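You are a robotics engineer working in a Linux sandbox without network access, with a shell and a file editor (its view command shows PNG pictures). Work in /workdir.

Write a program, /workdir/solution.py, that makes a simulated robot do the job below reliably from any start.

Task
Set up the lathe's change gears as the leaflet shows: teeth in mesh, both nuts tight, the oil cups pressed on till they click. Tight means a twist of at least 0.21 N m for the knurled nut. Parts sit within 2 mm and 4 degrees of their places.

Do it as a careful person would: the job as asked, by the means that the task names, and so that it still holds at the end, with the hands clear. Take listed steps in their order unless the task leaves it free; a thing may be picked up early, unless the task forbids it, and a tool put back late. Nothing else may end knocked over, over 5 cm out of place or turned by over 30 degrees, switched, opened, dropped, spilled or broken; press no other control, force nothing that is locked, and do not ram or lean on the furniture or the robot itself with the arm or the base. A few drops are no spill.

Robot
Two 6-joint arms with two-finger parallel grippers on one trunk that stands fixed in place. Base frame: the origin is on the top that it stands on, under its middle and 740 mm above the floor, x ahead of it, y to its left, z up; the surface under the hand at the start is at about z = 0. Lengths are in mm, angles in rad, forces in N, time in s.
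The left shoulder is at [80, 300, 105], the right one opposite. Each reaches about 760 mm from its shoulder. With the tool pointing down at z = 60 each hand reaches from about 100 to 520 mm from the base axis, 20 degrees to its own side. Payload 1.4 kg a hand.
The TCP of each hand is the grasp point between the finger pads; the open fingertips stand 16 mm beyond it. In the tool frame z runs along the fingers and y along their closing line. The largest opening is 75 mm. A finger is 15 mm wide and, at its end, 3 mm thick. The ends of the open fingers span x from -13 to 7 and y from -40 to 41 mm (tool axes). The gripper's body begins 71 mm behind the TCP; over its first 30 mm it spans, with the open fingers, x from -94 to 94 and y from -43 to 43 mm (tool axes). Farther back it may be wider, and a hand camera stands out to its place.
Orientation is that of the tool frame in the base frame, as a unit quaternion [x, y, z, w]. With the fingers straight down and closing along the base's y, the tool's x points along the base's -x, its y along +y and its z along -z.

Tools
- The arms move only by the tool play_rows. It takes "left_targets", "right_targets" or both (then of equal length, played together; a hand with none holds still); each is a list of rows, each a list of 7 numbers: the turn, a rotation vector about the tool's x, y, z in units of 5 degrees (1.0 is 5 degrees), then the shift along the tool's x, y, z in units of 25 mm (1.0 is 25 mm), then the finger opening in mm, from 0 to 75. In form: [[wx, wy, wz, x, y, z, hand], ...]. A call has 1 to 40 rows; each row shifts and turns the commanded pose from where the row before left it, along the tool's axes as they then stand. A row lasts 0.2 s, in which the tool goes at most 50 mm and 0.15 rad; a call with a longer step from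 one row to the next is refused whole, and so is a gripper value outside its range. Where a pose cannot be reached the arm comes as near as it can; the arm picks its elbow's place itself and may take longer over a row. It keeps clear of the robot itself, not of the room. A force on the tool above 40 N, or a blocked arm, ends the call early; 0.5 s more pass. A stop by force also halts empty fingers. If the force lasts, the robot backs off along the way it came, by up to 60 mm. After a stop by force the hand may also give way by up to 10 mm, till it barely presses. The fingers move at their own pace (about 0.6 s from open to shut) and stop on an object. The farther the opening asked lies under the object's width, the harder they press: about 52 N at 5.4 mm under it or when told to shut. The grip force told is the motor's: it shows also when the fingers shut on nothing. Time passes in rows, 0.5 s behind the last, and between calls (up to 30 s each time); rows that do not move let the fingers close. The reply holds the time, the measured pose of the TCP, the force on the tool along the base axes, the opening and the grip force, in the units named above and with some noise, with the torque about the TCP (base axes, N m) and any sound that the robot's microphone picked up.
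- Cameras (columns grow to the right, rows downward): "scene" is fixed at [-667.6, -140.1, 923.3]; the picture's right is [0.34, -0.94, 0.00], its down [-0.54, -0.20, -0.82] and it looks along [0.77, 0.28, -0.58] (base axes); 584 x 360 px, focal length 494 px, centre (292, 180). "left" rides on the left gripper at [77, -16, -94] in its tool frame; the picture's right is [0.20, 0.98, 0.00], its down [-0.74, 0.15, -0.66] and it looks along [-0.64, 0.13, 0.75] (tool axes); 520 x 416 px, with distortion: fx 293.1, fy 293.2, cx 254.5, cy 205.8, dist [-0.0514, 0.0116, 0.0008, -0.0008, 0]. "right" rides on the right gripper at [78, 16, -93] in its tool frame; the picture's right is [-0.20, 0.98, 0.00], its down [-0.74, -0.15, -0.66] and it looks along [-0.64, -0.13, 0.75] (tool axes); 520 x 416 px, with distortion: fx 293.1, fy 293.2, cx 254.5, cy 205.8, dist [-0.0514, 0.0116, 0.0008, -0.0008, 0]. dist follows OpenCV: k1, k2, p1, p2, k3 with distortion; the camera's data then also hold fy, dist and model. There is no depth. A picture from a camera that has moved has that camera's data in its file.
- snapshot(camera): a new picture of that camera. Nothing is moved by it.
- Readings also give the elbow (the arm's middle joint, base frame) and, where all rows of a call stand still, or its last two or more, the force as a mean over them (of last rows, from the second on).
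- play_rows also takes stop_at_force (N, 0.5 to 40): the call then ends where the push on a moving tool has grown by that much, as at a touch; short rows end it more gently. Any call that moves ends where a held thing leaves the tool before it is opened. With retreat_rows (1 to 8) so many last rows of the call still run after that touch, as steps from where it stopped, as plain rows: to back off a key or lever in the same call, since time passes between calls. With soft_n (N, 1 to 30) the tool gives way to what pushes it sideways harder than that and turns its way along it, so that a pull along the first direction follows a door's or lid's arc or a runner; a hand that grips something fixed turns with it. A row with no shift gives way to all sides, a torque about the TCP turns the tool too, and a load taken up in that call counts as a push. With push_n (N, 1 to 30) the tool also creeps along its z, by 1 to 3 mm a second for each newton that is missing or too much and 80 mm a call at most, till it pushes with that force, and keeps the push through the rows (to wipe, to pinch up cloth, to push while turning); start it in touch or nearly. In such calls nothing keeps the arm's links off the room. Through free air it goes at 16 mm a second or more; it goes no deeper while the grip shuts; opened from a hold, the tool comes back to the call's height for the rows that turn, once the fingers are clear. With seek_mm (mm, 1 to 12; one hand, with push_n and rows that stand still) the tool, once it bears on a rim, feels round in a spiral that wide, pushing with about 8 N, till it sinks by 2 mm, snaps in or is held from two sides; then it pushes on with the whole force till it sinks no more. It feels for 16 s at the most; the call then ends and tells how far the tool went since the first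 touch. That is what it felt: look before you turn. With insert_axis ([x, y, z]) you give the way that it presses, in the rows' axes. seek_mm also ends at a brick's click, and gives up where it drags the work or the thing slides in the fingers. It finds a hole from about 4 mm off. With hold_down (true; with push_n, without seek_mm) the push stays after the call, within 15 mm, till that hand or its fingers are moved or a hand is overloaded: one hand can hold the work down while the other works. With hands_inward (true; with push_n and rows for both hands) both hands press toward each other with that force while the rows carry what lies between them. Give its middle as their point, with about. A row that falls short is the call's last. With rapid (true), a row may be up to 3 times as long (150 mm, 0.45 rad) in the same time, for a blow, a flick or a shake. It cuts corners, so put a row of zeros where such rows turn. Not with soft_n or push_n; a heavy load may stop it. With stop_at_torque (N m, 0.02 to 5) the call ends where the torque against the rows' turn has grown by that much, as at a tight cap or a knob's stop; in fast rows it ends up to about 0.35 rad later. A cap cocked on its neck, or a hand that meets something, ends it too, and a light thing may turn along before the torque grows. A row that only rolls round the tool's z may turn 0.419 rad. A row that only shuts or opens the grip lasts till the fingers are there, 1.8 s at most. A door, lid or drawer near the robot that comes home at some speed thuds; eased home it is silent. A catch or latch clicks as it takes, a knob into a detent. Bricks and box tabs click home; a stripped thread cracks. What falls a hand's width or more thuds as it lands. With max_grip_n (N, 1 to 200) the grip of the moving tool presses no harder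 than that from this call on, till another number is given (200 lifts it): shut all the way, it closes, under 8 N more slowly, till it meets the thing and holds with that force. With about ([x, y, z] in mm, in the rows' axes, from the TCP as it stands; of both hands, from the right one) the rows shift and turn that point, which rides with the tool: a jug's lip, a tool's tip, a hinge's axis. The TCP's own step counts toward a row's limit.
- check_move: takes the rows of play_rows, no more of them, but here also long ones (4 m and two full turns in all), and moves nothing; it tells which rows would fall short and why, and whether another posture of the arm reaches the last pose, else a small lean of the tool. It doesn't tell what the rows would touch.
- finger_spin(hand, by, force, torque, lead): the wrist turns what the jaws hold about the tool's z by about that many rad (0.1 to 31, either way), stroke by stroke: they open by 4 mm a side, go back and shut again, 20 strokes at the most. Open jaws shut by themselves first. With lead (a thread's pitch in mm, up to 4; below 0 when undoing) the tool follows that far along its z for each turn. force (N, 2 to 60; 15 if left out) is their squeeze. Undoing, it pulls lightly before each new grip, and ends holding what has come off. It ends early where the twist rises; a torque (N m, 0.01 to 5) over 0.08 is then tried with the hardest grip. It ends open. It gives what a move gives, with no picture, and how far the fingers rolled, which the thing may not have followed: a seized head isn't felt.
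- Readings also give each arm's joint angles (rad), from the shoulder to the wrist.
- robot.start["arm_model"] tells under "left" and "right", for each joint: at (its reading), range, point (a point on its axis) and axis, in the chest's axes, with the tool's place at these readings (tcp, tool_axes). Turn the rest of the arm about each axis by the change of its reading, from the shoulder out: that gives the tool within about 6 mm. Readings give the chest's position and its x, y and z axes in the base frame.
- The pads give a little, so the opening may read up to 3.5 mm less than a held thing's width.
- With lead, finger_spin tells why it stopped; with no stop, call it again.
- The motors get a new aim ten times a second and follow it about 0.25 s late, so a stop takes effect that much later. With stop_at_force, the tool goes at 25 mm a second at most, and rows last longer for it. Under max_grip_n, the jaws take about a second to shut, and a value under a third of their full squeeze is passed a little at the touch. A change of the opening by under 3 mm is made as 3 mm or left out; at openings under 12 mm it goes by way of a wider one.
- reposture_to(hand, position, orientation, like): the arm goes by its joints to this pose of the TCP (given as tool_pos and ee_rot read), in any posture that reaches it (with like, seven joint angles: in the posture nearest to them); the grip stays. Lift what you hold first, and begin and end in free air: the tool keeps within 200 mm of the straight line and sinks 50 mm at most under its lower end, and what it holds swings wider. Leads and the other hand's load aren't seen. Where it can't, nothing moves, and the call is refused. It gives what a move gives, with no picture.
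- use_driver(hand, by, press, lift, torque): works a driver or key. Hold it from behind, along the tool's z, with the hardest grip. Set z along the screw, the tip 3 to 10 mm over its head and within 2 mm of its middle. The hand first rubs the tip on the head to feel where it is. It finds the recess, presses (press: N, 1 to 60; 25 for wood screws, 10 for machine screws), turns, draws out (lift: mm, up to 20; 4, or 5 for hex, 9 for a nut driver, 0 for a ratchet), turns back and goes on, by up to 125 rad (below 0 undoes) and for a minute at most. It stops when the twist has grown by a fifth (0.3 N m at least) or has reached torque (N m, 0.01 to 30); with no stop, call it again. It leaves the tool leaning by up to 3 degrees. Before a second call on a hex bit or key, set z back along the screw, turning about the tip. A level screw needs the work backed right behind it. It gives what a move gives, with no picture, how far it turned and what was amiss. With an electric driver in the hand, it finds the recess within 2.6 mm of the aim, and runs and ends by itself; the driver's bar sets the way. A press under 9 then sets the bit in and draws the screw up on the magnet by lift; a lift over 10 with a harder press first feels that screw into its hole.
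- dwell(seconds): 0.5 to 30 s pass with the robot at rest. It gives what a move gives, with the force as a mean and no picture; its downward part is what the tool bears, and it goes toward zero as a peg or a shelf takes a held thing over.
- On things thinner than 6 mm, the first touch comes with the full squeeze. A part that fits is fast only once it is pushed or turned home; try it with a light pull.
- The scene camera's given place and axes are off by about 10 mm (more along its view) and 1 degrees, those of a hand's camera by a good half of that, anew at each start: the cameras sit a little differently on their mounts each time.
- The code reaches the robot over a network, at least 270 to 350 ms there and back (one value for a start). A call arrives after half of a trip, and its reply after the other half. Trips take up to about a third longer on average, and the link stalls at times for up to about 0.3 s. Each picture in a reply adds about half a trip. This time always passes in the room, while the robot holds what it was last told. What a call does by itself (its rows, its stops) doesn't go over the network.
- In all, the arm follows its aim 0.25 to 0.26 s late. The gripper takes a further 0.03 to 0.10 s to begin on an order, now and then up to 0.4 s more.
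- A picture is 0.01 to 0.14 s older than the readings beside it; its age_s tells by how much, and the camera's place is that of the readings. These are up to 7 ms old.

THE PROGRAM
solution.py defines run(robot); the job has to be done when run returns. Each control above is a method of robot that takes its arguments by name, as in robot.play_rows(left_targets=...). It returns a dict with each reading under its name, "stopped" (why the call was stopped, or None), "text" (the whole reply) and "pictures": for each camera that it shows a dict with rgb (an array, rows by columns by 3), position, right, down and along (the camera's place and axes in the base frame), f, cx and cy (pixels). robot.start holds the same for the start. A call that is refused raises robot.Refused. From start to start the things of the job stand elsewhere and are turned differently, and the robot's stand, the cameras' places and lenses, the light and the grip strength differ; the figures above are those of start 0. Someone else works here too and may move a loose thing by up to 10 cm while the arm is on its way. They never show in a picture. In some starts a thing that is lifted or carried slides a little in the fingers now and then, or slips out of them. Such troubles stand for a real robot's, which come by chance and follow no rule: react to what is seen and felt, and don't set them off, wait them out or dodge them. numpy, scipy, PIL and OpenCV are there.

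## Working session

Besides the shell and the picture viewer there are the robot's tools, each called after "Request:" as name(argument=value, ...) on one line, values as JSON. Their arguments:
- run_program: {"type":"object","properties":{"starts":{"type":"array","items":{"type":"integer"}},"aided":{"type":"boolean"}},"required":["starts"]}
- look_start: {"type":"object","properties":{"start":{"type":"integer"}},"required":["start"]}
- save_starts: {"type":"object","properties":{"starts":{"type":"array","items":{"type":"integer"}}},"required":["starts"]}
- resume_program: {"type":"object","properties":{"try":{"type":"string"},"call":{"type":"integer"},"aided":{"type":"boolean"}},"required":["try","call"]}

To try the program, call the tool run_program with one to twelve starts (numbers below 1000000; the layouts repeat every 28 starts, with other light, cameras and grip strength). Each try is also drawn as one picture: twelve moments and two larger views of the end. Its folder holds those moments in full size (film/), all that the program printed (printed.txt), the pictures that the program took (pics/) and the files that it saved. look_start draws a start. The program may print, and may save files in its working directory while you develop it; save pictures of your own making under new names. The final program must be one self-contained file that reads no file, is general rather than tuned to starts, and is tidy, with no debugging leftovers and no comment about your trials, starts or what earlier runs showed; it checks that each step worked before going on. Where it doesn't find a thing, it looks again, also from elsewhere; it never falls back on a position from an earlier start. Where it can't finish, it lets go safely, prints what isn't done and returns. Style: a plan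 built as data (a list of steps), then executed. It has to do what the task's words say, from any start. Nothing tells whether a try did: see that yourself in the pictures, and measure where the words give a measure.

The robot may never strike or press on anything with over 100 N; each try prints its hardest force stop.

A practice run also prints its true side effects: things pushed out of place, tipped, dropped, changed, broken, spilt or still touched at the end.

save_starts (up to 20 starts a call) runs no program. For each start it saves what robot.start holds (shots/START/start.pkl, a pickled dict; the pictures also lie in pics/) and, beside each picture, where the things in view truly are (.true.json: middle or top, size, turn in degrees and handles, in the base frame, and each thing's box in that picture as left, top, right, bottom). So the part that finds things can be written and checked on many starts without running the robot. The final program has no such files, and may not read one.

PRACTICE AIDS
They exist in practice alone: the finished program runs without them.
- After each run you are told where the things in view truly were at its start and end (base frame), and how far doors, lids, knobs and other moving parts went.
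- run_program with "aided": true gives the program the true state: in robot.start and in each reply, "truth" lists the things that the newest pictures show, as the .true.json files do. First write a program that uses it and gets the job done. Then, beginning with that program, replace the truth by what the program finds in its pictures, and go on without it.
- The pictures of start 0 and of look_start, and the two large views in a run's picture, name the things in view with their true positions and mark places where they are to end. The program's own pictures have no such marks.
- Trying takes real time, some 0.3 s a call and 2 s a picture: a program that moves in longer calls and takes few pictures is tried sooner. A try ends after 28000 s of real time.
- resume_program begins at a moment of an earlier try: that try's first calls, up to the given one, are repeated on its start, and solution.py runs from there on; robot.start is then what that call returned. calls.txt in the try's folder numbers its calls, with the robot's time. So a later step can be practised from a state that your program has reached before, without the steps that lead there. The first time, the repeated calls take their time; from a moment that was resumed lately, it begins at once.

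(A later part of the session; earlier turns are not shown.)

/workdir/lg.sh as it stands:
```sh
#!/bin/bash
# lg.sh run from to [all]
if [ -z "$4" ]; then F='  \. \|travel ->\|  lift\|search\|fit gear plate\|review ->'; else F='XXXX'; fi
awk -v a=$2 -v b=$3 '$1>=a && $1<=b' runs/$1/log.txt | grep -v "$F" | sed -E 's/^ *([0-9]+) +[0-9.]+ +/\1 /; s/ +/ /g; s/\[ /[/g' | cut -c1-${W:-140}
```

Request:
run_program(starts=[0,4,8,24,27,9,13,20], aided=true)

```text
start 0: the program ran to its end; ended at 731 s after 330 calls; force stops 0; side effects: cg cup1 is still touched; picture: runs/047_start0/film.png
truly, at the start (base frame, mm): gear plate middle [372.0, 169.0, 53.0], turned -139.0 degrees; flanged bushing middle [396.0, 496.0, 26.0], turned 142.0 degrees; flanged bushing middle [504.0, 295.0, 26.0], turned -13.0 degrees; small steel gear middle [564.0, 524.0, 12.0], turned 2.0 degrees; large iron gear middle [183.0, 79.0, 14.0], turned -131.0 degrees; small brass gear middle [540.0, 370.0, 12.0], turned -89.0 degrees; large fiber gear middle [603.0, 272.0, 12.0], turned 40.0 degrees; spacer middle [267.0, 21.0, 12.0], turned -115.0 degrees; spacer middle [371.0, -162.0, 12.0], turned -135.0 degrees; tie bar middle [479.0, 115.0, 19.0], turned -135.0 degrees; thick washer middle [386.0, 35.0, 17.0], turned -138.0 degrees; thick washer middle [344.0, -11.0, 17.0], turned -146.0 degrees; knurled nut middle [252.0, 247.0, 7.0], turned 160.0 degrees; knurled nut middle [352.0, -98.0, 7.0], turned -96.0 degrees; oil cup middle [124.0, 187.0, 9.0], turned 123.0 degrees; oil cup middle [339.0, 336.0, 9.0], turned -6.0 degrees
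truly, at the end (base frame, mm): gear plate middle [372.0, 169.0, 53.0], turned -139.0 degrees; flanged bushing middle [396.0, 496.0, 26.0], turned 142.0 degrees; flanged bushing middle [504.0, 295.0, 26.0], turned -13.0 degrees; flanged bushing middle [350.0, 427.0, 11.0], turned 128.0 degrees; small steel gear middle [564.0, 524.0, 12.0], turned 2.0 degrees; large iron gear middle [183.0, 79.0, 14.0], turned -131.0 degrees; small brass gear middle [540.0, 370.0, 12.0], turned -89.0 degrees; large fiber gear middle [603.0, 272.0, 12.0], turned 40.0 degrees; spacer middle [184.0, 13.0, 12.0], turned -115.0 degrees; spacer middle [267.0, 30.0, 14.0], turned -159.0 degrees; tie bar middle [479.0, 115.0, 19.0], turned -135.0 degrees; thick washer middle [386.0, 35.0, 17.0], turned -138.0 degrees; thick washer middle [344.0, -11.0, 17.0], turned -146.0 degrees; knurled nut middle [252.0, 247.0, 7.0], turned 160.0 degrees; knurled nut middle [352.0, -98.0, 7.0], turned -96.0 degrees; oil cup middle [124.0, 187.0, 9.0], turned 123.0 degrees
34 FORCED DROP bushing [309.9 249.3] [([504.0, 295.0, 26.0], 0), ([362.0, 320.0, 11.0], 96)]
97 fail the part could not be seen well from close by
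131 fail the part could not be seen well from close by
165 fail the part could not be seen well from close by
176 FORCED DROP oil cup [310.1 329.6] [([124.0, 187.0, 9.0], 0), ([310.0, 296.0, 9.0], 0)]
186 RECOVERED oil cup []
204 FORCED DROP spacer [350.1 309.6] [([184.0, 13.0, 12.0], 0), ([282.0, 307.0, 14.0], 90)]
253 fail the part could not be seen well from close by
287 fail the part could not be seen well from close by
321 fail the part could not be seen well from close by
330 exit call cap

start 4: the program ran to its end; ended at 281 s after 141 calls; force stops 0; side effects: none; picture: runs/047_start4/film.png
truly, at the start (base frame, mm): gear plate middle [299.0, 173.0, 53.0], turned -137.0 degrees; flanged bushing middle [150.0, 190.0, 26.0], turned 26.0 degrees; flanged bushing middle [460.0, 477.0, 26.0], turned 80.0 degrees; flanged bushing middle [333.0, 372.0, 26.0], turned -146.0 degrees; small steel gear middle [400.0, 314.0, 12.0], turned -114.0 degrees; large iron gear middle [188.0, 22.0, 14.0], turned -137.0 degrees; small brass gear middle [539.0, 509.0, 12.0], turned 122.0 degrees; large fiber gear middle [535.0, 211.0, 12.0], turned 141.0 degrees; spacer middle [183.0, -115.0, 12.0], turned -103.0 degrees; spacer middle [-6.0, -105.0, 12.0], turned -102.0 degrees; tie bar middle [409.0, 115.0, 19.0], turned -135.0 degrees; thick washer middle [320.0, 26.0, 17.0], turned -135.0 degrees; thick washer middle [270.0, -8.0, 17.0], turned -134.0 degrees; knurled nut middle [188.0, 235.0, 7.0], turned 15.0 degrees; knurled nut middle [77.0, 140.0, 7.0], turned -38.0 degrees; oil cup middle [310.0, 323.0, 9.0], turned -109.0 degrees
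truly, at the end (base frame, mm): gear plate middle [299.0, 173.0, 53.0], turned -137.0 degrees; flanged bushing middle [150.0, 190.0, 26.0], turned 26.0 degrees; flanged bushing middle [458.0, 477.0, 26.0], turned 84.0 degrees; flanged bushing middle [333.0, 372.0, 26.0], turned -146.0 degrees; small steel gear middle [400.0, 314.0, 12.0], turned -114.0 degrees; large iron gear middle [188.0, 22.0, 14.0], turned -137.0 degrees; small brass gear middle [539.0, 509.0, 12.0], turned 122.0 degrees; large fiber gear middle [535.0, 211.0, 12.0], turned 141.0 degrees; spacer middle [183.0, -115.0, 12.0], turned -103.0 degrees; spacer middle [-6.0, -105.0, 12.0], turned -102.0 degrees; tie bar middle [409.0, 115.0, 19.0], turned -135.0 degrees; thick washer middle [320.0, 26.0, 17.0], turned -135.0 degrees; thick washer middle [281.0, 531.0, 2.0], turned -14.0 degrees; knurled nut middle [188.0, 235.0, 7.0], turned 15.0 degrees; knurled nut middle [77.0, 140.0, 7.0], turned -38.0 degrees; oil cup middle [316.0, 493.0, 9.0], turned 9.0 degrees
34 FORCED DROP oil cup [457.9 372.9] [([310.0, 323.0, 9.0], 0)]
45 RECOVERED oil cup [([484.0, 246.0, 37.0], 0)]
57 fail before stopped in row 3 (left hand): the held thing left the tool; the commanded pose is now the measured one
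68 FORCED DROP oil cup [277.9 372.7] [([266.0, 366.0, 7.0], 88)]
105 RECOVERED oil cup [([316.0, 494.0, 34.0], 2)]
121 FORCED DROP washer [157.9 112.8] [([320.0, 26.0, 17.0], 0), ([184.0, 105.0, 2.0], 180)]
134 RECOVERED washer [([320.0, 26.0, 17.0], 0), ([184.0, 105.0, 28.0], 180)]

start 8: the program ran to its end; ended at 715 s after 316 calls; force stops 0; side effects: none; picture: runs/047_start8/film.png
truly, at the start (base frame, mm): gear plate middle [382.0, 164.0, 53.0], turned -134.0 degrees; flanged bushing middle [506.0, 252.0, 26.0], turned -23.0 degrees; flanged bushing middle [468.0, 408.0, 26.0], turned -30.0 degrees; flanged bushing middle [607.0, 451.0, 26.0], turned 45.0 degrees; small steel gear middle [595.0, 242.0, 12.0], turned -143.0 degrees; large iron gear middle [252.0, 285.0, 14.0], turned 15.0 degrees; small brass gear middle [529.0, 316.0, 12.0], turned -155.0 degrees; large fiber gear middle [350.0, 419.0, 12.0], turned -52.0 degrees; spacer middle [287.0, -136.0, 12.0], turned 63.0 degrees; spacer middle [279.0, 50.0, 12.0], turned 41.0 degrees; tie bar middle [478.0, 116.0, 19.0], turned -130.0 degrees; thick washer middle [391.0, 26.0, 17.0], turned -135.0 degrees; thick washer middle [347.0, -14.0, 17.0], turned -129.0 degrees; knurled nut middle [126.0, 34.0, 7.0], turned -140.0 degrees; knurled nut middle [184.0, 74.0, 7.0], turned -37.0 degrees; oil cup middle [172.0, 140.0, 9.0], turned -28.0 degrees
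truly, at the end (base frame, mm): gear plate middle [382.0, 164.0, 53.0], turned -134.0 degrees; flanged bushing middle [200.0, -14.0, 11.0], turned 29.0 degrees; flanged bushing middle [468.0, 408.0, 26.0], turned -30.0 degrees; flanged bushing middle [607.0, 451.0, 26.0], turned 45.0 degrees; small steel gear middle [595.0, 242.0, 12.0], turned -143.0 degrees; large iron gear middle [252.0, 285.0, 14.0], turned 15.0 degrees; small brass gear middle [529.0, 316.0, 12.0], turned -155.0 degrees; large fiber gear middle [350.0, 419.0, 12.0], turned -52.0 degrees; spacer middle [287.0, -136.0, 12.0], turned 63.0 degrees; spacer middle [382.0, 325.0, 12.0], turned 64.0 degrees; tie bar middle [478.0, 116.0, 19.0], turned -130.0 degrees; thick washer middle [391.0, 26.0, 17.0], turned -135.0 degrees; thick washer middle [347.0, -14.0, 17.0], turned -129.0 degrees; knurled nut middle [126.0, 34.0, 7.0], turned -140.0 degrees; knurled nut middle [182.0, 76.0, 7.0], turned -33.0 degrees; oil cup middle [172.0, 140.0, 9.0], turned -28.0 degrees
39 FORCED DROP spacer [260.1 183.8] [([287.0, -136.0, 12.0], 0), ([199.0, 134.0, 14.0], 90)]
86 RECOVERED spacer [([263.0, 47.0, 38.0], 0)]
102 FORCED DROP oil cup [220.6  23.9] [([172.0, 140.0, 9.0], 0), ([226.0, 3.0, 7.0], 88)]
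136 RECOVERED oil cup [([190.0, 4.0, 36.0], 1)]
152 FORCED DROP bushing [180.1   3.9] [([204.0, 57.0, 12.0], 96), ([468.0, 408.0, 26.0], 0), ([607.0, 451.0, 26.0], 0)]
197 fail the part could not be seen well from close by
231 fail the part could not be seen well from close by
265 fail the part could not be seen well from close by
276 FORCED DROP oil cup [220.  103.9] [([172.0, 140.0, 9.0], 0), ([262.0, 47.0, 9.0], 0)]
310 RECOVERED oil cup []

start 24: the program ran to its end; ended at 654 s after 305 calls; force stops 0; side effects: none; picture: runs/047_start24/film.png
truly, at the start (base frame, mm): gear plate middle [340.0, 168.0, 53.0], turned -140.0 degrees; flanged bushing middle [560.0, 339.0, 26.0], turned 34.0 degrees; flanged bushing middle [498.0, 233.0, 26.0], turned -80.0 degrees; flanged bushing middle [329.0, 472.0, 26.0], turned -123.0 degrees; small steel gear middle [425.0, 536.0, 12.0], turned 98.0 degrees; large iron gear middle [260.0, -206.0, 14.0], turned -151.0 degrees; small brass gear middle [456.0, 386.0, 12.0], turned -177.0 degrees; large fiber gear middle [631.0, 426.0, 12.0], turned -144.0 degrees; spacer middle [256.0, -41.0, 12.0], turned 113.0 degrees; spacer middle [242.0, 248.0, 12.0], turned 2.0 degrees; tie bar middle [479.0, 115.0, 19.0], turned -135.0 degrees; thick washer middle [389.0, 28.0, 17.0], turned -129.0 degrees; thick washer middle [356.0, -21.0, 17.0], turned -130.0 degrees; knurled nut middle [148.0, 121.0, 7.0], turned 65.0 degrees; knurled nut middle [220.0, 55.0, 7.0], turned 173.0 degrees; oil cup middle [198.0, 306.0, 9.0], turned 116.0 degrees
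truly, at the end (base frame, mm): gear plate middle [340.0, 168.0, 53.0], turned -140.0 degrees; flanged bushing middle [560.0, 339.0, 26.0], turned 34.0 degrees; flanged bushing middle [127.0, -86.0, 12.0], turned 168.0 degrees; flanged bushing middle [329.0, 472.0, 26.0], turned -123.0 degrees; small steel gear middle [425.0, 536.0, 12.0], turned 98.0 degrees; large iron gear middle [260.0, -206.0, 14.0], turned -151.0 degrees; small brass gear middle [456.0, 386.0, 12.0], turned -177.0 degrees; large fiber gear middle [631.0, 426.0, 12.0], turned -144.0 degrees; spacer middle [361.0, 405.0, 12.0], turned 172.0 degrees; spacer middle [242.0, 248.0, 12.0], turned 2.0 degrees; tie bar middle [479.0, 115.0, 19.0], turned -135.0 degrees; thick washer middle [389.0, 28.0, 17.0], turned -129.0 degrees; thick washer middle [356.0, -21.0, 17.0], turned -130.0 degrees; oil cup middle [378.0, 327.0, 9.0], turned 84.0 degrees; oil cup middle [373.0, 502.0, 9.0], turned -71.0 degrees; gear grease tin middle [269.0, -410.0, 43.0], turned -135.0 degrees
36 FORCED DROP oil cup [298.4 367.4] [([198.0, 306.0, 9.0], 0)]
97 RECOVERED oil cup []
112 FORCED DROP oil cup [138.4   7.5] [([181.0, 11.0, 9.0], 179)]
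152 RECOVERED oil cup [([181.0, 5.0, 36.0], 2)]
167 FORCED DROP bushing [118.3  47.6] [([560.0, 339.0, 26.0], 0), ([127.0, -86.0, 12.0], 96), ([329.0, 472.0, 26.0], 0)]
203 fail the part could not be seen well from close by
237 fail the part could not be seen well from close by
271 fail the part could not be seen well from close by
284 FORCED DROP spacer [478.4 247.6] [([611.0, 343.0, 12.0], 0), ([242.0, 248.0, 12.0], 0)]
299 RECOVERED spacer [([611.0, 342.0, 36.0], 0)]

start 27: the program ran to its end; ended at 788 s after 330 calls; force stops 0; side effects: none; picture: runs/047_start27/film.png
truly, at the start (base frame, mm): gear plate middle [379.0, 174.0, 53.0], turned -137.0 degrees; flanged bushing middle [345.0, 465.0, 26.0], turned 66.0 degrees; flanged bushing middle [441.0, 497.0, 26.0], turned -171.0 degrees; flanged bushing middle [673.0, 390.0, 26.0], turned -43.0 degrees; small steel gear middle [257.0, 279.0, 12.0], turned 150.0 degrees; large iron gear middle [244.0, -30.0, 14.0], turned 28.0 degrees; small brass gear middle [233.0, 365.0, 12.0], turned -91.0 degrees; large fiber gear middle [560.0, 266.0, 12.0], turned 82.0 degrees; spacer middle [144.0, 39.0, 12.0], turned -119.0 degrees; spacer middle [193.0, 104.0, 12.0], turned 91.0 degrees; tie bar middle [478.0, 109.0, 19.0], turned -132.0 degrees; thick washer middle [351.0, -14.0, 17.0], turned -135.0 degrees; knurled nut middle [313.0, 346.0, 7.0], turned 67.0 degrees; knurled nut middle [171.0, 173.0, 7.0], turned 45.0 degrees; oil cup middle [360.0, 312.0, 9.0], turned 85.0 degrees; oil cup middle [609.0, 438.0, 9.0], turned 106.0 degrees
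truly, at the end (base frame, mm): gear plate middle [379.0, 174.0, 53.0], turned -137.0 degrees; flanged bushing middle [345.0, 465.0, 26.0], turned 66.0 degrees; flanged bushing middle [441.0, 497.0, 26.0], turned -171.0 degrees; flanged bushing middle [391.0, 379.0, 12.0], turned 57.0 degrees; small steel gear middle [257.0, 279.0, 12.0], turned 150.0 degrees; large iron gear middle [244.0, -30.0, 14.0], turned 28.0 degrees; small brass gear middle [233.0, 365.0, 12.0], turned -91.0 degrees; large fiber gear middle [560.0, 266.0, 12.0], turned 82.0 degrees; spacer middle [144.0, 39.0, 12.0], turned -119.0 degrees; spacer middle [272.0, 64.0, 12.0], turned 100.0 degrees; tie bar middle [478.0, 109.0, 19.0], turned -132.0 degrees; thick washer middle [386.0, 29.0, 17.0], turned -132.0 degrees; thick washer middle [351.0, -14.0, 17.0], turned -135.0 degrees; knurled nut middle [309.0, 345.0, 7.0], turned 66.0 degrees; knurled nut middle [171.0, 173.0, 7.0], turned 45.0 degrees; oil cup middle [289.0, 200.0, 7.0], turned 57.0 degrees
55 FORCED DROP bushing [267.4  61.9] [([345.0, 465.0, 26.0], 0), ([441.0, 497.0, 26.0], 0), ([290.0, -3.0, 12.0], 96)]
112 fail the part could not be seen well from close by
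146 fail the part could not be seen well from close by
180 fail the part could not be seen well from close by
191 FORCED DROP spacer [327.4 401.3] [([144.0, 39.0, 12.0], 0), ([336.0, 402.0, 12.0], 0)]
201 RECOVERED spacer [([334.0, 401.0, 36.0], 1)]
218 FORCED DROP oil cup [327.3 301.3] [([425.0, 319.0, 9.0], 0), ([609.0, 438.0, 9.0], 0)]
290 fail the part could not be seen well from close by
315 RECOVERED oil cup []
330 exit call cap

start 9: the program ran to its end; ended at 733 s after 330 calls; force stops 0; side effects: none; picture: runs/047_start9/film.png
truly, at the start (base frame, mm): gear plate middle [402.0, -187.0, 53.0], turned -44.0 degrees; flanged bushing middle [165.0, -75.0, 26.0], turned -136.0 degrees; flanged bushing middle [168.0, 2.0, 26.0], turned 84.0 degrees; flanged bushing middle [88.0, 38.0, 26.0], turned -131.0 degrees; small steel gear middle [362.0, -333.0, 12.0], turned -122.0 degrees; large iron gear middle [558.0, -309.0, 14.0], turned -42.0 degrees; small brass gear middle [236.0, -31.0, 12.0], turned 17.0 degrees; large fiber gear middle [323.0, 59.0, 12.0], turned -51.0 degrees; spacer middle [588.0, -403.0, 12.0], turned 130.0 degrees; spacer middle [441.0, -406.0, 12.0], turned -107.0 degrees; tie bar middle [451.0, -97.0, 19.0], turned -43.0 degrees; thick washer middle [541.0, -175.0, 17.0], turned -45.0 degrees; thick washer middle [580.0, -215.0, 17.0], turned -45.0 degrees; knurled nut middle [522.0, -424.0, 7.0], turned 151.0 degrees; knurled nut middle [600.0, -548.0, 7.0], turned 58.0 degrees; oil cup middle [320.0, -396.0, 9.0], turned -37.0 degrees
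truly, at the end (base frame, mm): gear plate middle [402.0, -187.0, 53.0], turned -44.0 degrees; flanged bushing middle [165.0, -75.0, 26.0], turned -136.0 degrees; flanged bushing middle [322.0, -480.0, 11.0], turned -110.0 degrees; flanged bushing middle [88.0, 38.0, 26.0], turned -131.0 degrees; small steel gear middle [359.0, -333.0, 12.0], turned -120.0 degrees; large iron gear middle [558.0, -309.0, 14.0], turned -42.0 degrees; small brass gear middle [236.0, -31.0, 12.0], turned 17.0 degrees; large fiber gear middle [323.0, 59.0, 12.0], turned -51.0 degrees; spacer middle [588.0, -403.0, 12.0], turned 130.0 degrees; tie bar middle [451.0, -97.0, 19.0], turned -43.0 degrees; thick washer middle [302.0, -48.0, 2.0], turned -122.0 degrees; thick washer middle [580.0, -215.0, 17.0], turned -45.0 degrees; knurled nut middle [522.0, -424.0, 7.0], turned 151.0 degrees; knurled nut middle [600.0, -548.0, 7.0], turned 58.0 degrees; oil cup middle [320.0, -396.0, 9.0], turned -38.0 degrees; oil cup middle [262.0, -112.0, 7.0], turned 132.0 degrees
39 FORCED DROP oil cup [ 319.2 -286.7] [([320.0, -396.0, 9.0], 0), ([130.0, -16.0, 9.0], 0)]
115 RECOVERED oil cup []
131 FORCED DROP bushing [ 199.5 -127.5] [([165.0, -75.0, 26.0], 0), ([248.0, -97.0, 12.0], 96), ([88.0, 38.0, 26.0], 0)]
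177 fail the part could not be seen well from close by
211 fail the part could not be seen well from close by
245 fail the part could not be seen well from close by
258 FORCED DROP washer [ 199.5 -127.4] [([178.0, -118.0, 2.0], 0), ([580.0, -215.0, 17.0], 0)]
268 RECOVERED washer [([177.0, -119.0, 26.0], 0), ([580.0, -215.0, 17.0], 0)]
283 FORCED DROP oil cup [ 279.7 -407.5] [([320.0, -396.0, 9.0], 0), ([266.0, -444.0, 7.0], 88)]
330 exit call cap

start 13: the program ran to its end; ended at 558 s after 260 calls; force stops 0; side effects: none; picture: runs/047_start13/film.png
truly, at the start (base frame, mm): gear plate middle [336.0, -126.0, 53.0], turned -47.0 degrees; flanged bushing middle [26.0, 101.0, 26.0], turned -80.0 degrees; flanged bushing middle [214.0, -197.0, 26.0], turned 121.0 degrees; flanged bushing middle [154.0, 183.0, 26.0], turned -26.0 degrees; small steel gear middle [186.0, -128.0, 12.0], turned -131.0 degrees; large iron gear middle [567.0, -246.0, 14.0], turned 31.0 degrees; small brass gear middle [101.0, -87.0, 12.0], turned 61.0 degrees; large fiber gear middle [191.0, 18.0, 12.0], turned -63.0 degrees; spacer middle [447.0, -234.0, 12.0], turned -126.0 degrees; spacer middle [485.0, -416.0, 12.0], turned -11.0 degrees; tie bar middle [380.0, -16.0, 19.0], turned -45.0 degrees; thick washer middle [469.0, -104.0, 17.0], turned -45.0 degrees; thick washer middle [506.0, -152.0, 17.0], turned -48.0 degrees; knurled nut middle [236.0, -299.0, 7.0], turned 18.0 degrees; oil cup middle [97.0, 75.0, 9.0], turned -180.0 degrees; oil cup middle [433.0, -329.0, 9.0], turned 66.0 degrees
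truly, at the end (base frame, mm): gear plate middle [336.0, -126.0, 53.0], turned -47.0 degrees; flanged bushing middle [26.0, 101.0, 26.0], turned -80.0 degrees; flanged bushing middle [349.0, -303.0, 12.0], turned 70.0 degrees; flanged bushing middle [154.0, 183.0, 26.0], turned -26.0 degrees; small steel gear middle [186.0, -128.0, 12.0], turned -131.0 degrees; large iron gear middle [567.0, -246.0, 14.0], turned 31.0 degrees; small brass gear middle [101.0, -87.0, 12.0], turned 61.0 degrees; large fiber gear middle [191.0, 18.0, 12.0], turned -63.0 degrees; spacer middle [447.0, -234.0, 12.0], turned -126.0 degrees; spacer middle [351.0, -426.0, 12.0], turned -103.0 degrees; tie bar middle [380.0, -16.0, 19.0], turned -45.0 degrees; thick washer middle [469.0, -104.0, 17.0], turned -45.0 degrees; thick washer middle [506.0, -152.0, 17.0], turned -48.0 degrees; knurled nut middle [288.0, -353.0, 7.0], turned 1.0 degrees; knurled nut middle [311.0, -487.0, 7.0], turned -35.0 degrees; oil cup middle [97.0, 75.0, 9.0], turned -180.0 degrees
34 FORCED DROP bushing [ 394.2 -286.6] [([26.0, 101.0, 26.0], 0), ([460.0, -274.0, 12.0], 96), ([154.0, 183.0, 26.0], 0)]
82 fail the part could not be seen well from close by
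118 fail the part could not be seen well from close by
154 fail the part could not be seen well from close by
165 FORCED DROP oil cup [ 334.2 -347.2] [([97.0, 75.0, 9.0], 0), ([429.0, -337.0, 9.0], 0)]
203 RECOVERED oil cup []
218 FORCED DROP spacer [ 314.  -247.1] [([447.0, -234.0, 12.0], 0), ([322.0, -263.0, 120.0], 24)]
228 RECOVERED spacer [([382.0, -220.0, 53.0], 180)]
244 FORCED DROP knurled nut [ 474.1 -327. ] [([288.0, -353.0, 7.0], 0), ([470.0, -349.0, 123.0], 25)]
254 RECOVERED knurled nut [([477.0, -306.0, 34.0], 179)]

start 20: the program ran to its end; ended at 655 s after 330 calls; force stops 0; side effects: cg bush2 on the floor; picture: runs/047_start20/film.png
truly, at the start (base frame, mm): gear plate middle [260.0, 318.0, 53.0], turned 136.0 degrees; flanged bushing middle [429.0, 519.0, 26.0], turned 11.0 degrees; flanged bushing middle [534.0, 376.0, 26.0], turned -36.0 degrees; flanged bushing middle [433.0, 371.0, 26.0], turned -155.0 degrees; small steel gear middle [473.0, 294.0, 12.0], turned -178.0 degrees; large iron gear middle [235.0, 135.0, 14.0], turned 58.0 degrees; small brass gear middle [632.0, 385.0, 12.0], turned 43.0 degrees; large fiber gear middle [592.0, 233.0, 12.0], turned 39.0 degrees; spacer middle [104.0, 25.0, 12.0], turned 171.0 degrees; spacer middle [130.0, -86.0, 12.0], turned 154.0 degrees; tie bar middle [444.0, 79.0, 19.0], turned -135.0 degrees; thick washer middle [315.0, -49.0, 17.0], turned -135.0 degrees; knurled nut middle [230.0, -49.0, 7.0], turned 101.0 degrees; knurled nut middle [363.0, 158.0, 7.0], turned 57.0 degrees; oil cup middle [395.0, 342.0, 9.0], turned -136.0 degrees; oil cup middle [146.0, 195.0, 9.0], turned -61.0 degrees
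truly, at the end (base frame, mm): gear plate middle [260.0, 318.0, 53.0], turned 136.0 degrees; flanged bushing middle [429.0, 519.0, 26.0], turned 11.0 degrees; flanged bushing middle [534.0, 376.0, 26.0], turned -36.0 degrees; small steel gear middle [473.0, 294.0, 12.0], turned -178.0 degrees; small brass gear middle [632.0, 385.0, 12.0], turned 43.0 degrees; large fiber gear middle [592.0, 233.0, 12.0], turned 39.0 degrees; tie bar middle [444.0, 79.0, 19.0], turned -135.0 degrees; thick washer middle [348.0, -6.0, 17.0], turned -138.0 degrees; thick washer middle [315.0, -49.0, 17.0], turned -135.0 degrees; knurled nut middle [230.0, -49.0, 7.0], turned 101.0 degrees; knurled nut middle [363.0, 158.0, 7.0], turned 57.0 degrees; oil cup middle [321.0, 479.0, 9.0], turned 19.0 degrees; oil cup middle [146.0, 195.0, 9.0], turned -61.0 degrees; oil cup middle [358.0, 417.0, 9.0], turned -13.0 degrees; gear grease tin middle [233.0, -445.0, 43.0], turned -135.0 degrees; leaflet middle [573.0, -47.0, 133.0], turned -139.0 degrees
34 FORCED DROP bushing [138.4 537.9] [([429.0, 519.0, 26.0], 0), ([534.0, 376.0, 26.0], 0), ([158.0, 439.0, -728.0], 96)]
119 fail no bushing was found
183 fail no bushing was found
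249 fail no bushing was found
260 FORCED DROP oil cup [337.5  98. ] [([395.0, 342.0, 9.0], 0), ([146.0, 195.0, 9.0], 0), ([342.0, 97.0, 9.0], 0)]
269 RECOVERED oil cup [([342.0, 97.0, 35.0], 2)]
285 FORCED DROP oil cup [457.5 378. ] [([532.0, 407.0, 7.0], 88), ([146.0, 195.0, 9.0], 0), ([358.0, 417.0, 9.0], 0)]
330 exit call cap
```

```bash
cd /workdir
W=190 ./lg.sh 047_start0 34 72 a | grep -v "  \. \|travel\|fit gear plate\|^[0-9]* \. " | head -70
```

```text
34 PRINT FORCED DROP bushing [309.9 249.3] [([504.0, 295.0, 26.0], 0), ([362.0, 320.0, 11.0], 96)]
34 fetch 
34 approach 
34 search 
36 look 14
36 review -> oil (587,444)1.5 bras(540,369)1.5 bush[L0.0](333,320)0.7 wash(346,-9)1.5 wash(387,37)1.5 knur(252,247)1.5 bush(496,293)1.5 stee(571,528)1.2 tie (478,118)1.5 knur(318,141)0.9 was
38 look 15
38 review -> bras(539,370)1.5 bush(396,499)1.5 stee(565,526)1.5 wash(606,559)0.6 oil (534,298)0.3
38 search 
40 look 16
40 review -> bush[L0.0](332,320)0.7 fibe(602,272)1.5 bush(396,499)1.5 stee(570,531)1.5 bush(500,294)1.5 knur(410,220)0.3 knur(365,182)1.1
42 look 17
42 review -> bush(396,498)1.5 bush[L0.0](335,321)1.2 stee(571,536)1.5 oil (342,351)0.3 wash(597,579)0.4
42 fit bushing q 0.66 n 65 [334.9 320.3 14.1] lean 95.7
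42 measure_part -> True [335.1 320.3 14.1] err [-1.6 0.6 0.6] T96
42 approach -> left tilt 0.22 spare 24 [L0.0] ENDS
42 take_hold 
43 settle -> [0.8 -0.8 0.3]
45 take_hold -> in_hand [-0.9 25.3 3.4] tilt -2.922 side -0.995
45 lift 
46 set_down 
48 look 18
48 review -> fibe(600,273)1.5 bush(500,296)1.5 wash(387,37)1.5 oil (340,353)0.5
48 fit bushing q 0.66 n 56 [394.2 332.6 33.2] lean 95.5
48 fit bushing q 0.66 n 56 [394.2 332.6 33.2] lean 95.5
48 measure_held -> 0.5 in_hand [-1.3 25.2 3.6] tilt -2.923 side -0.995 err [-0.7 0.3 0.7] T96
49 settle -> [-0.8 1.1 -2.7]
50 let_go 
51 lift 
52 set_down -> [L-3.0] [394.4 333.4 14.1] err [-0.5 1.3 0.6] T96
52 approach 
52 search 
54 look 19
54 review -> fibe(603,271)1.5 bush(501,298)1.5 bush[L-3.0](393,334)1.5 knur(249,246)1.5 tie (476,118)1.5 oil (339,355)0.8 iron(181,79)1.5
54 fit bushing q 0.68 n 65 [393.3 333.4 14.1] lean 95.6
54 measure_part -> True [393.3 333.5 14.1] err [-1.5 0.8 0.6] T96
54 approach -> left tilt 0.22 spare 24 [L-3.0] ENDS
54 take_hold 
57 settle -> [-0.1 0.6 -0.2]
59 take_hold -> in_hand [-0.9 25.3 3.4] tilt -2.922 side -0.995
59 lift 
60 set_down 
62 look 20
62 review -> bush(498,300)1.5 oil (583,445)1.5 bush(393,497)1.5
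62 fit bushing q 0.28 n 54 [374.5 441.3 34.3] lean 96.2
62 fit bushing q 0.46 n 56 [375.8 440.1 29. ] lean 96.0
62 measure_held -> 5.7 in_hand [-1. 25.6 9.1] tilt -2.932 side -0.995 err [-0.4 0.1 -0.6] T91
64 settle -> [0.7 -0. -0.1]
65 let_go 
66 lift 
67 set_down -> [L-2.7] [371.8 439.7 14.1] err [-0.6 0.8 0.6] T96
67 approach 
67 search 
69 look 21
69 review -> oil (583,445)1.5 bras(533,369)1.5 bush(393,497)1.5 wash(665,579)0.3 stee(576,531)1.5 bush(407,507)0.3 oil (574,381)0.2
69 search 
71 look 22
71 review -> bush(393,497)1.5 oil (583,445)1.5 bras(539,369)1.5 bush(506,294)1.5 bush[L-2.7](372,440)0.8
```

```bash
cd /workdir && wc -l src/* && cat dev/cfg.py
```

```text
   161 src/01_math.py
   192 src/02_kit.py
   335 src/03_picture.py
    68 src/04_room.py
    46 src/05_belief.py
   244 src/06_arm.py
   306 src/07_bench.py
   118 src/08_route.py
   146 src/09_survey.py
   300 src/10_fetch.py
   336 src/11_fitting.py
    43 src/12_plan.py
  2295 total
DEVCAP=330;DEVSTEPS=17
MODES={n:recoveries(k) for n,k in {0:(BUSHING,CUP,SPACER,CUP),4:(CUP,BUSHING,CUP,WASHER),8:(SPACER,CUP,BUSHING,CUP),24:(CUP,CUP,BUSHING,SPACER),27:(BUSHING,SPACER,CUP,CUP),9:(CUP,BUSHING,WASHER,CUP),13:(BUSHING,CUP,SPACER,NUT),20:(BUSHING,CUP,CUP,SPACER)}.items()}
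```

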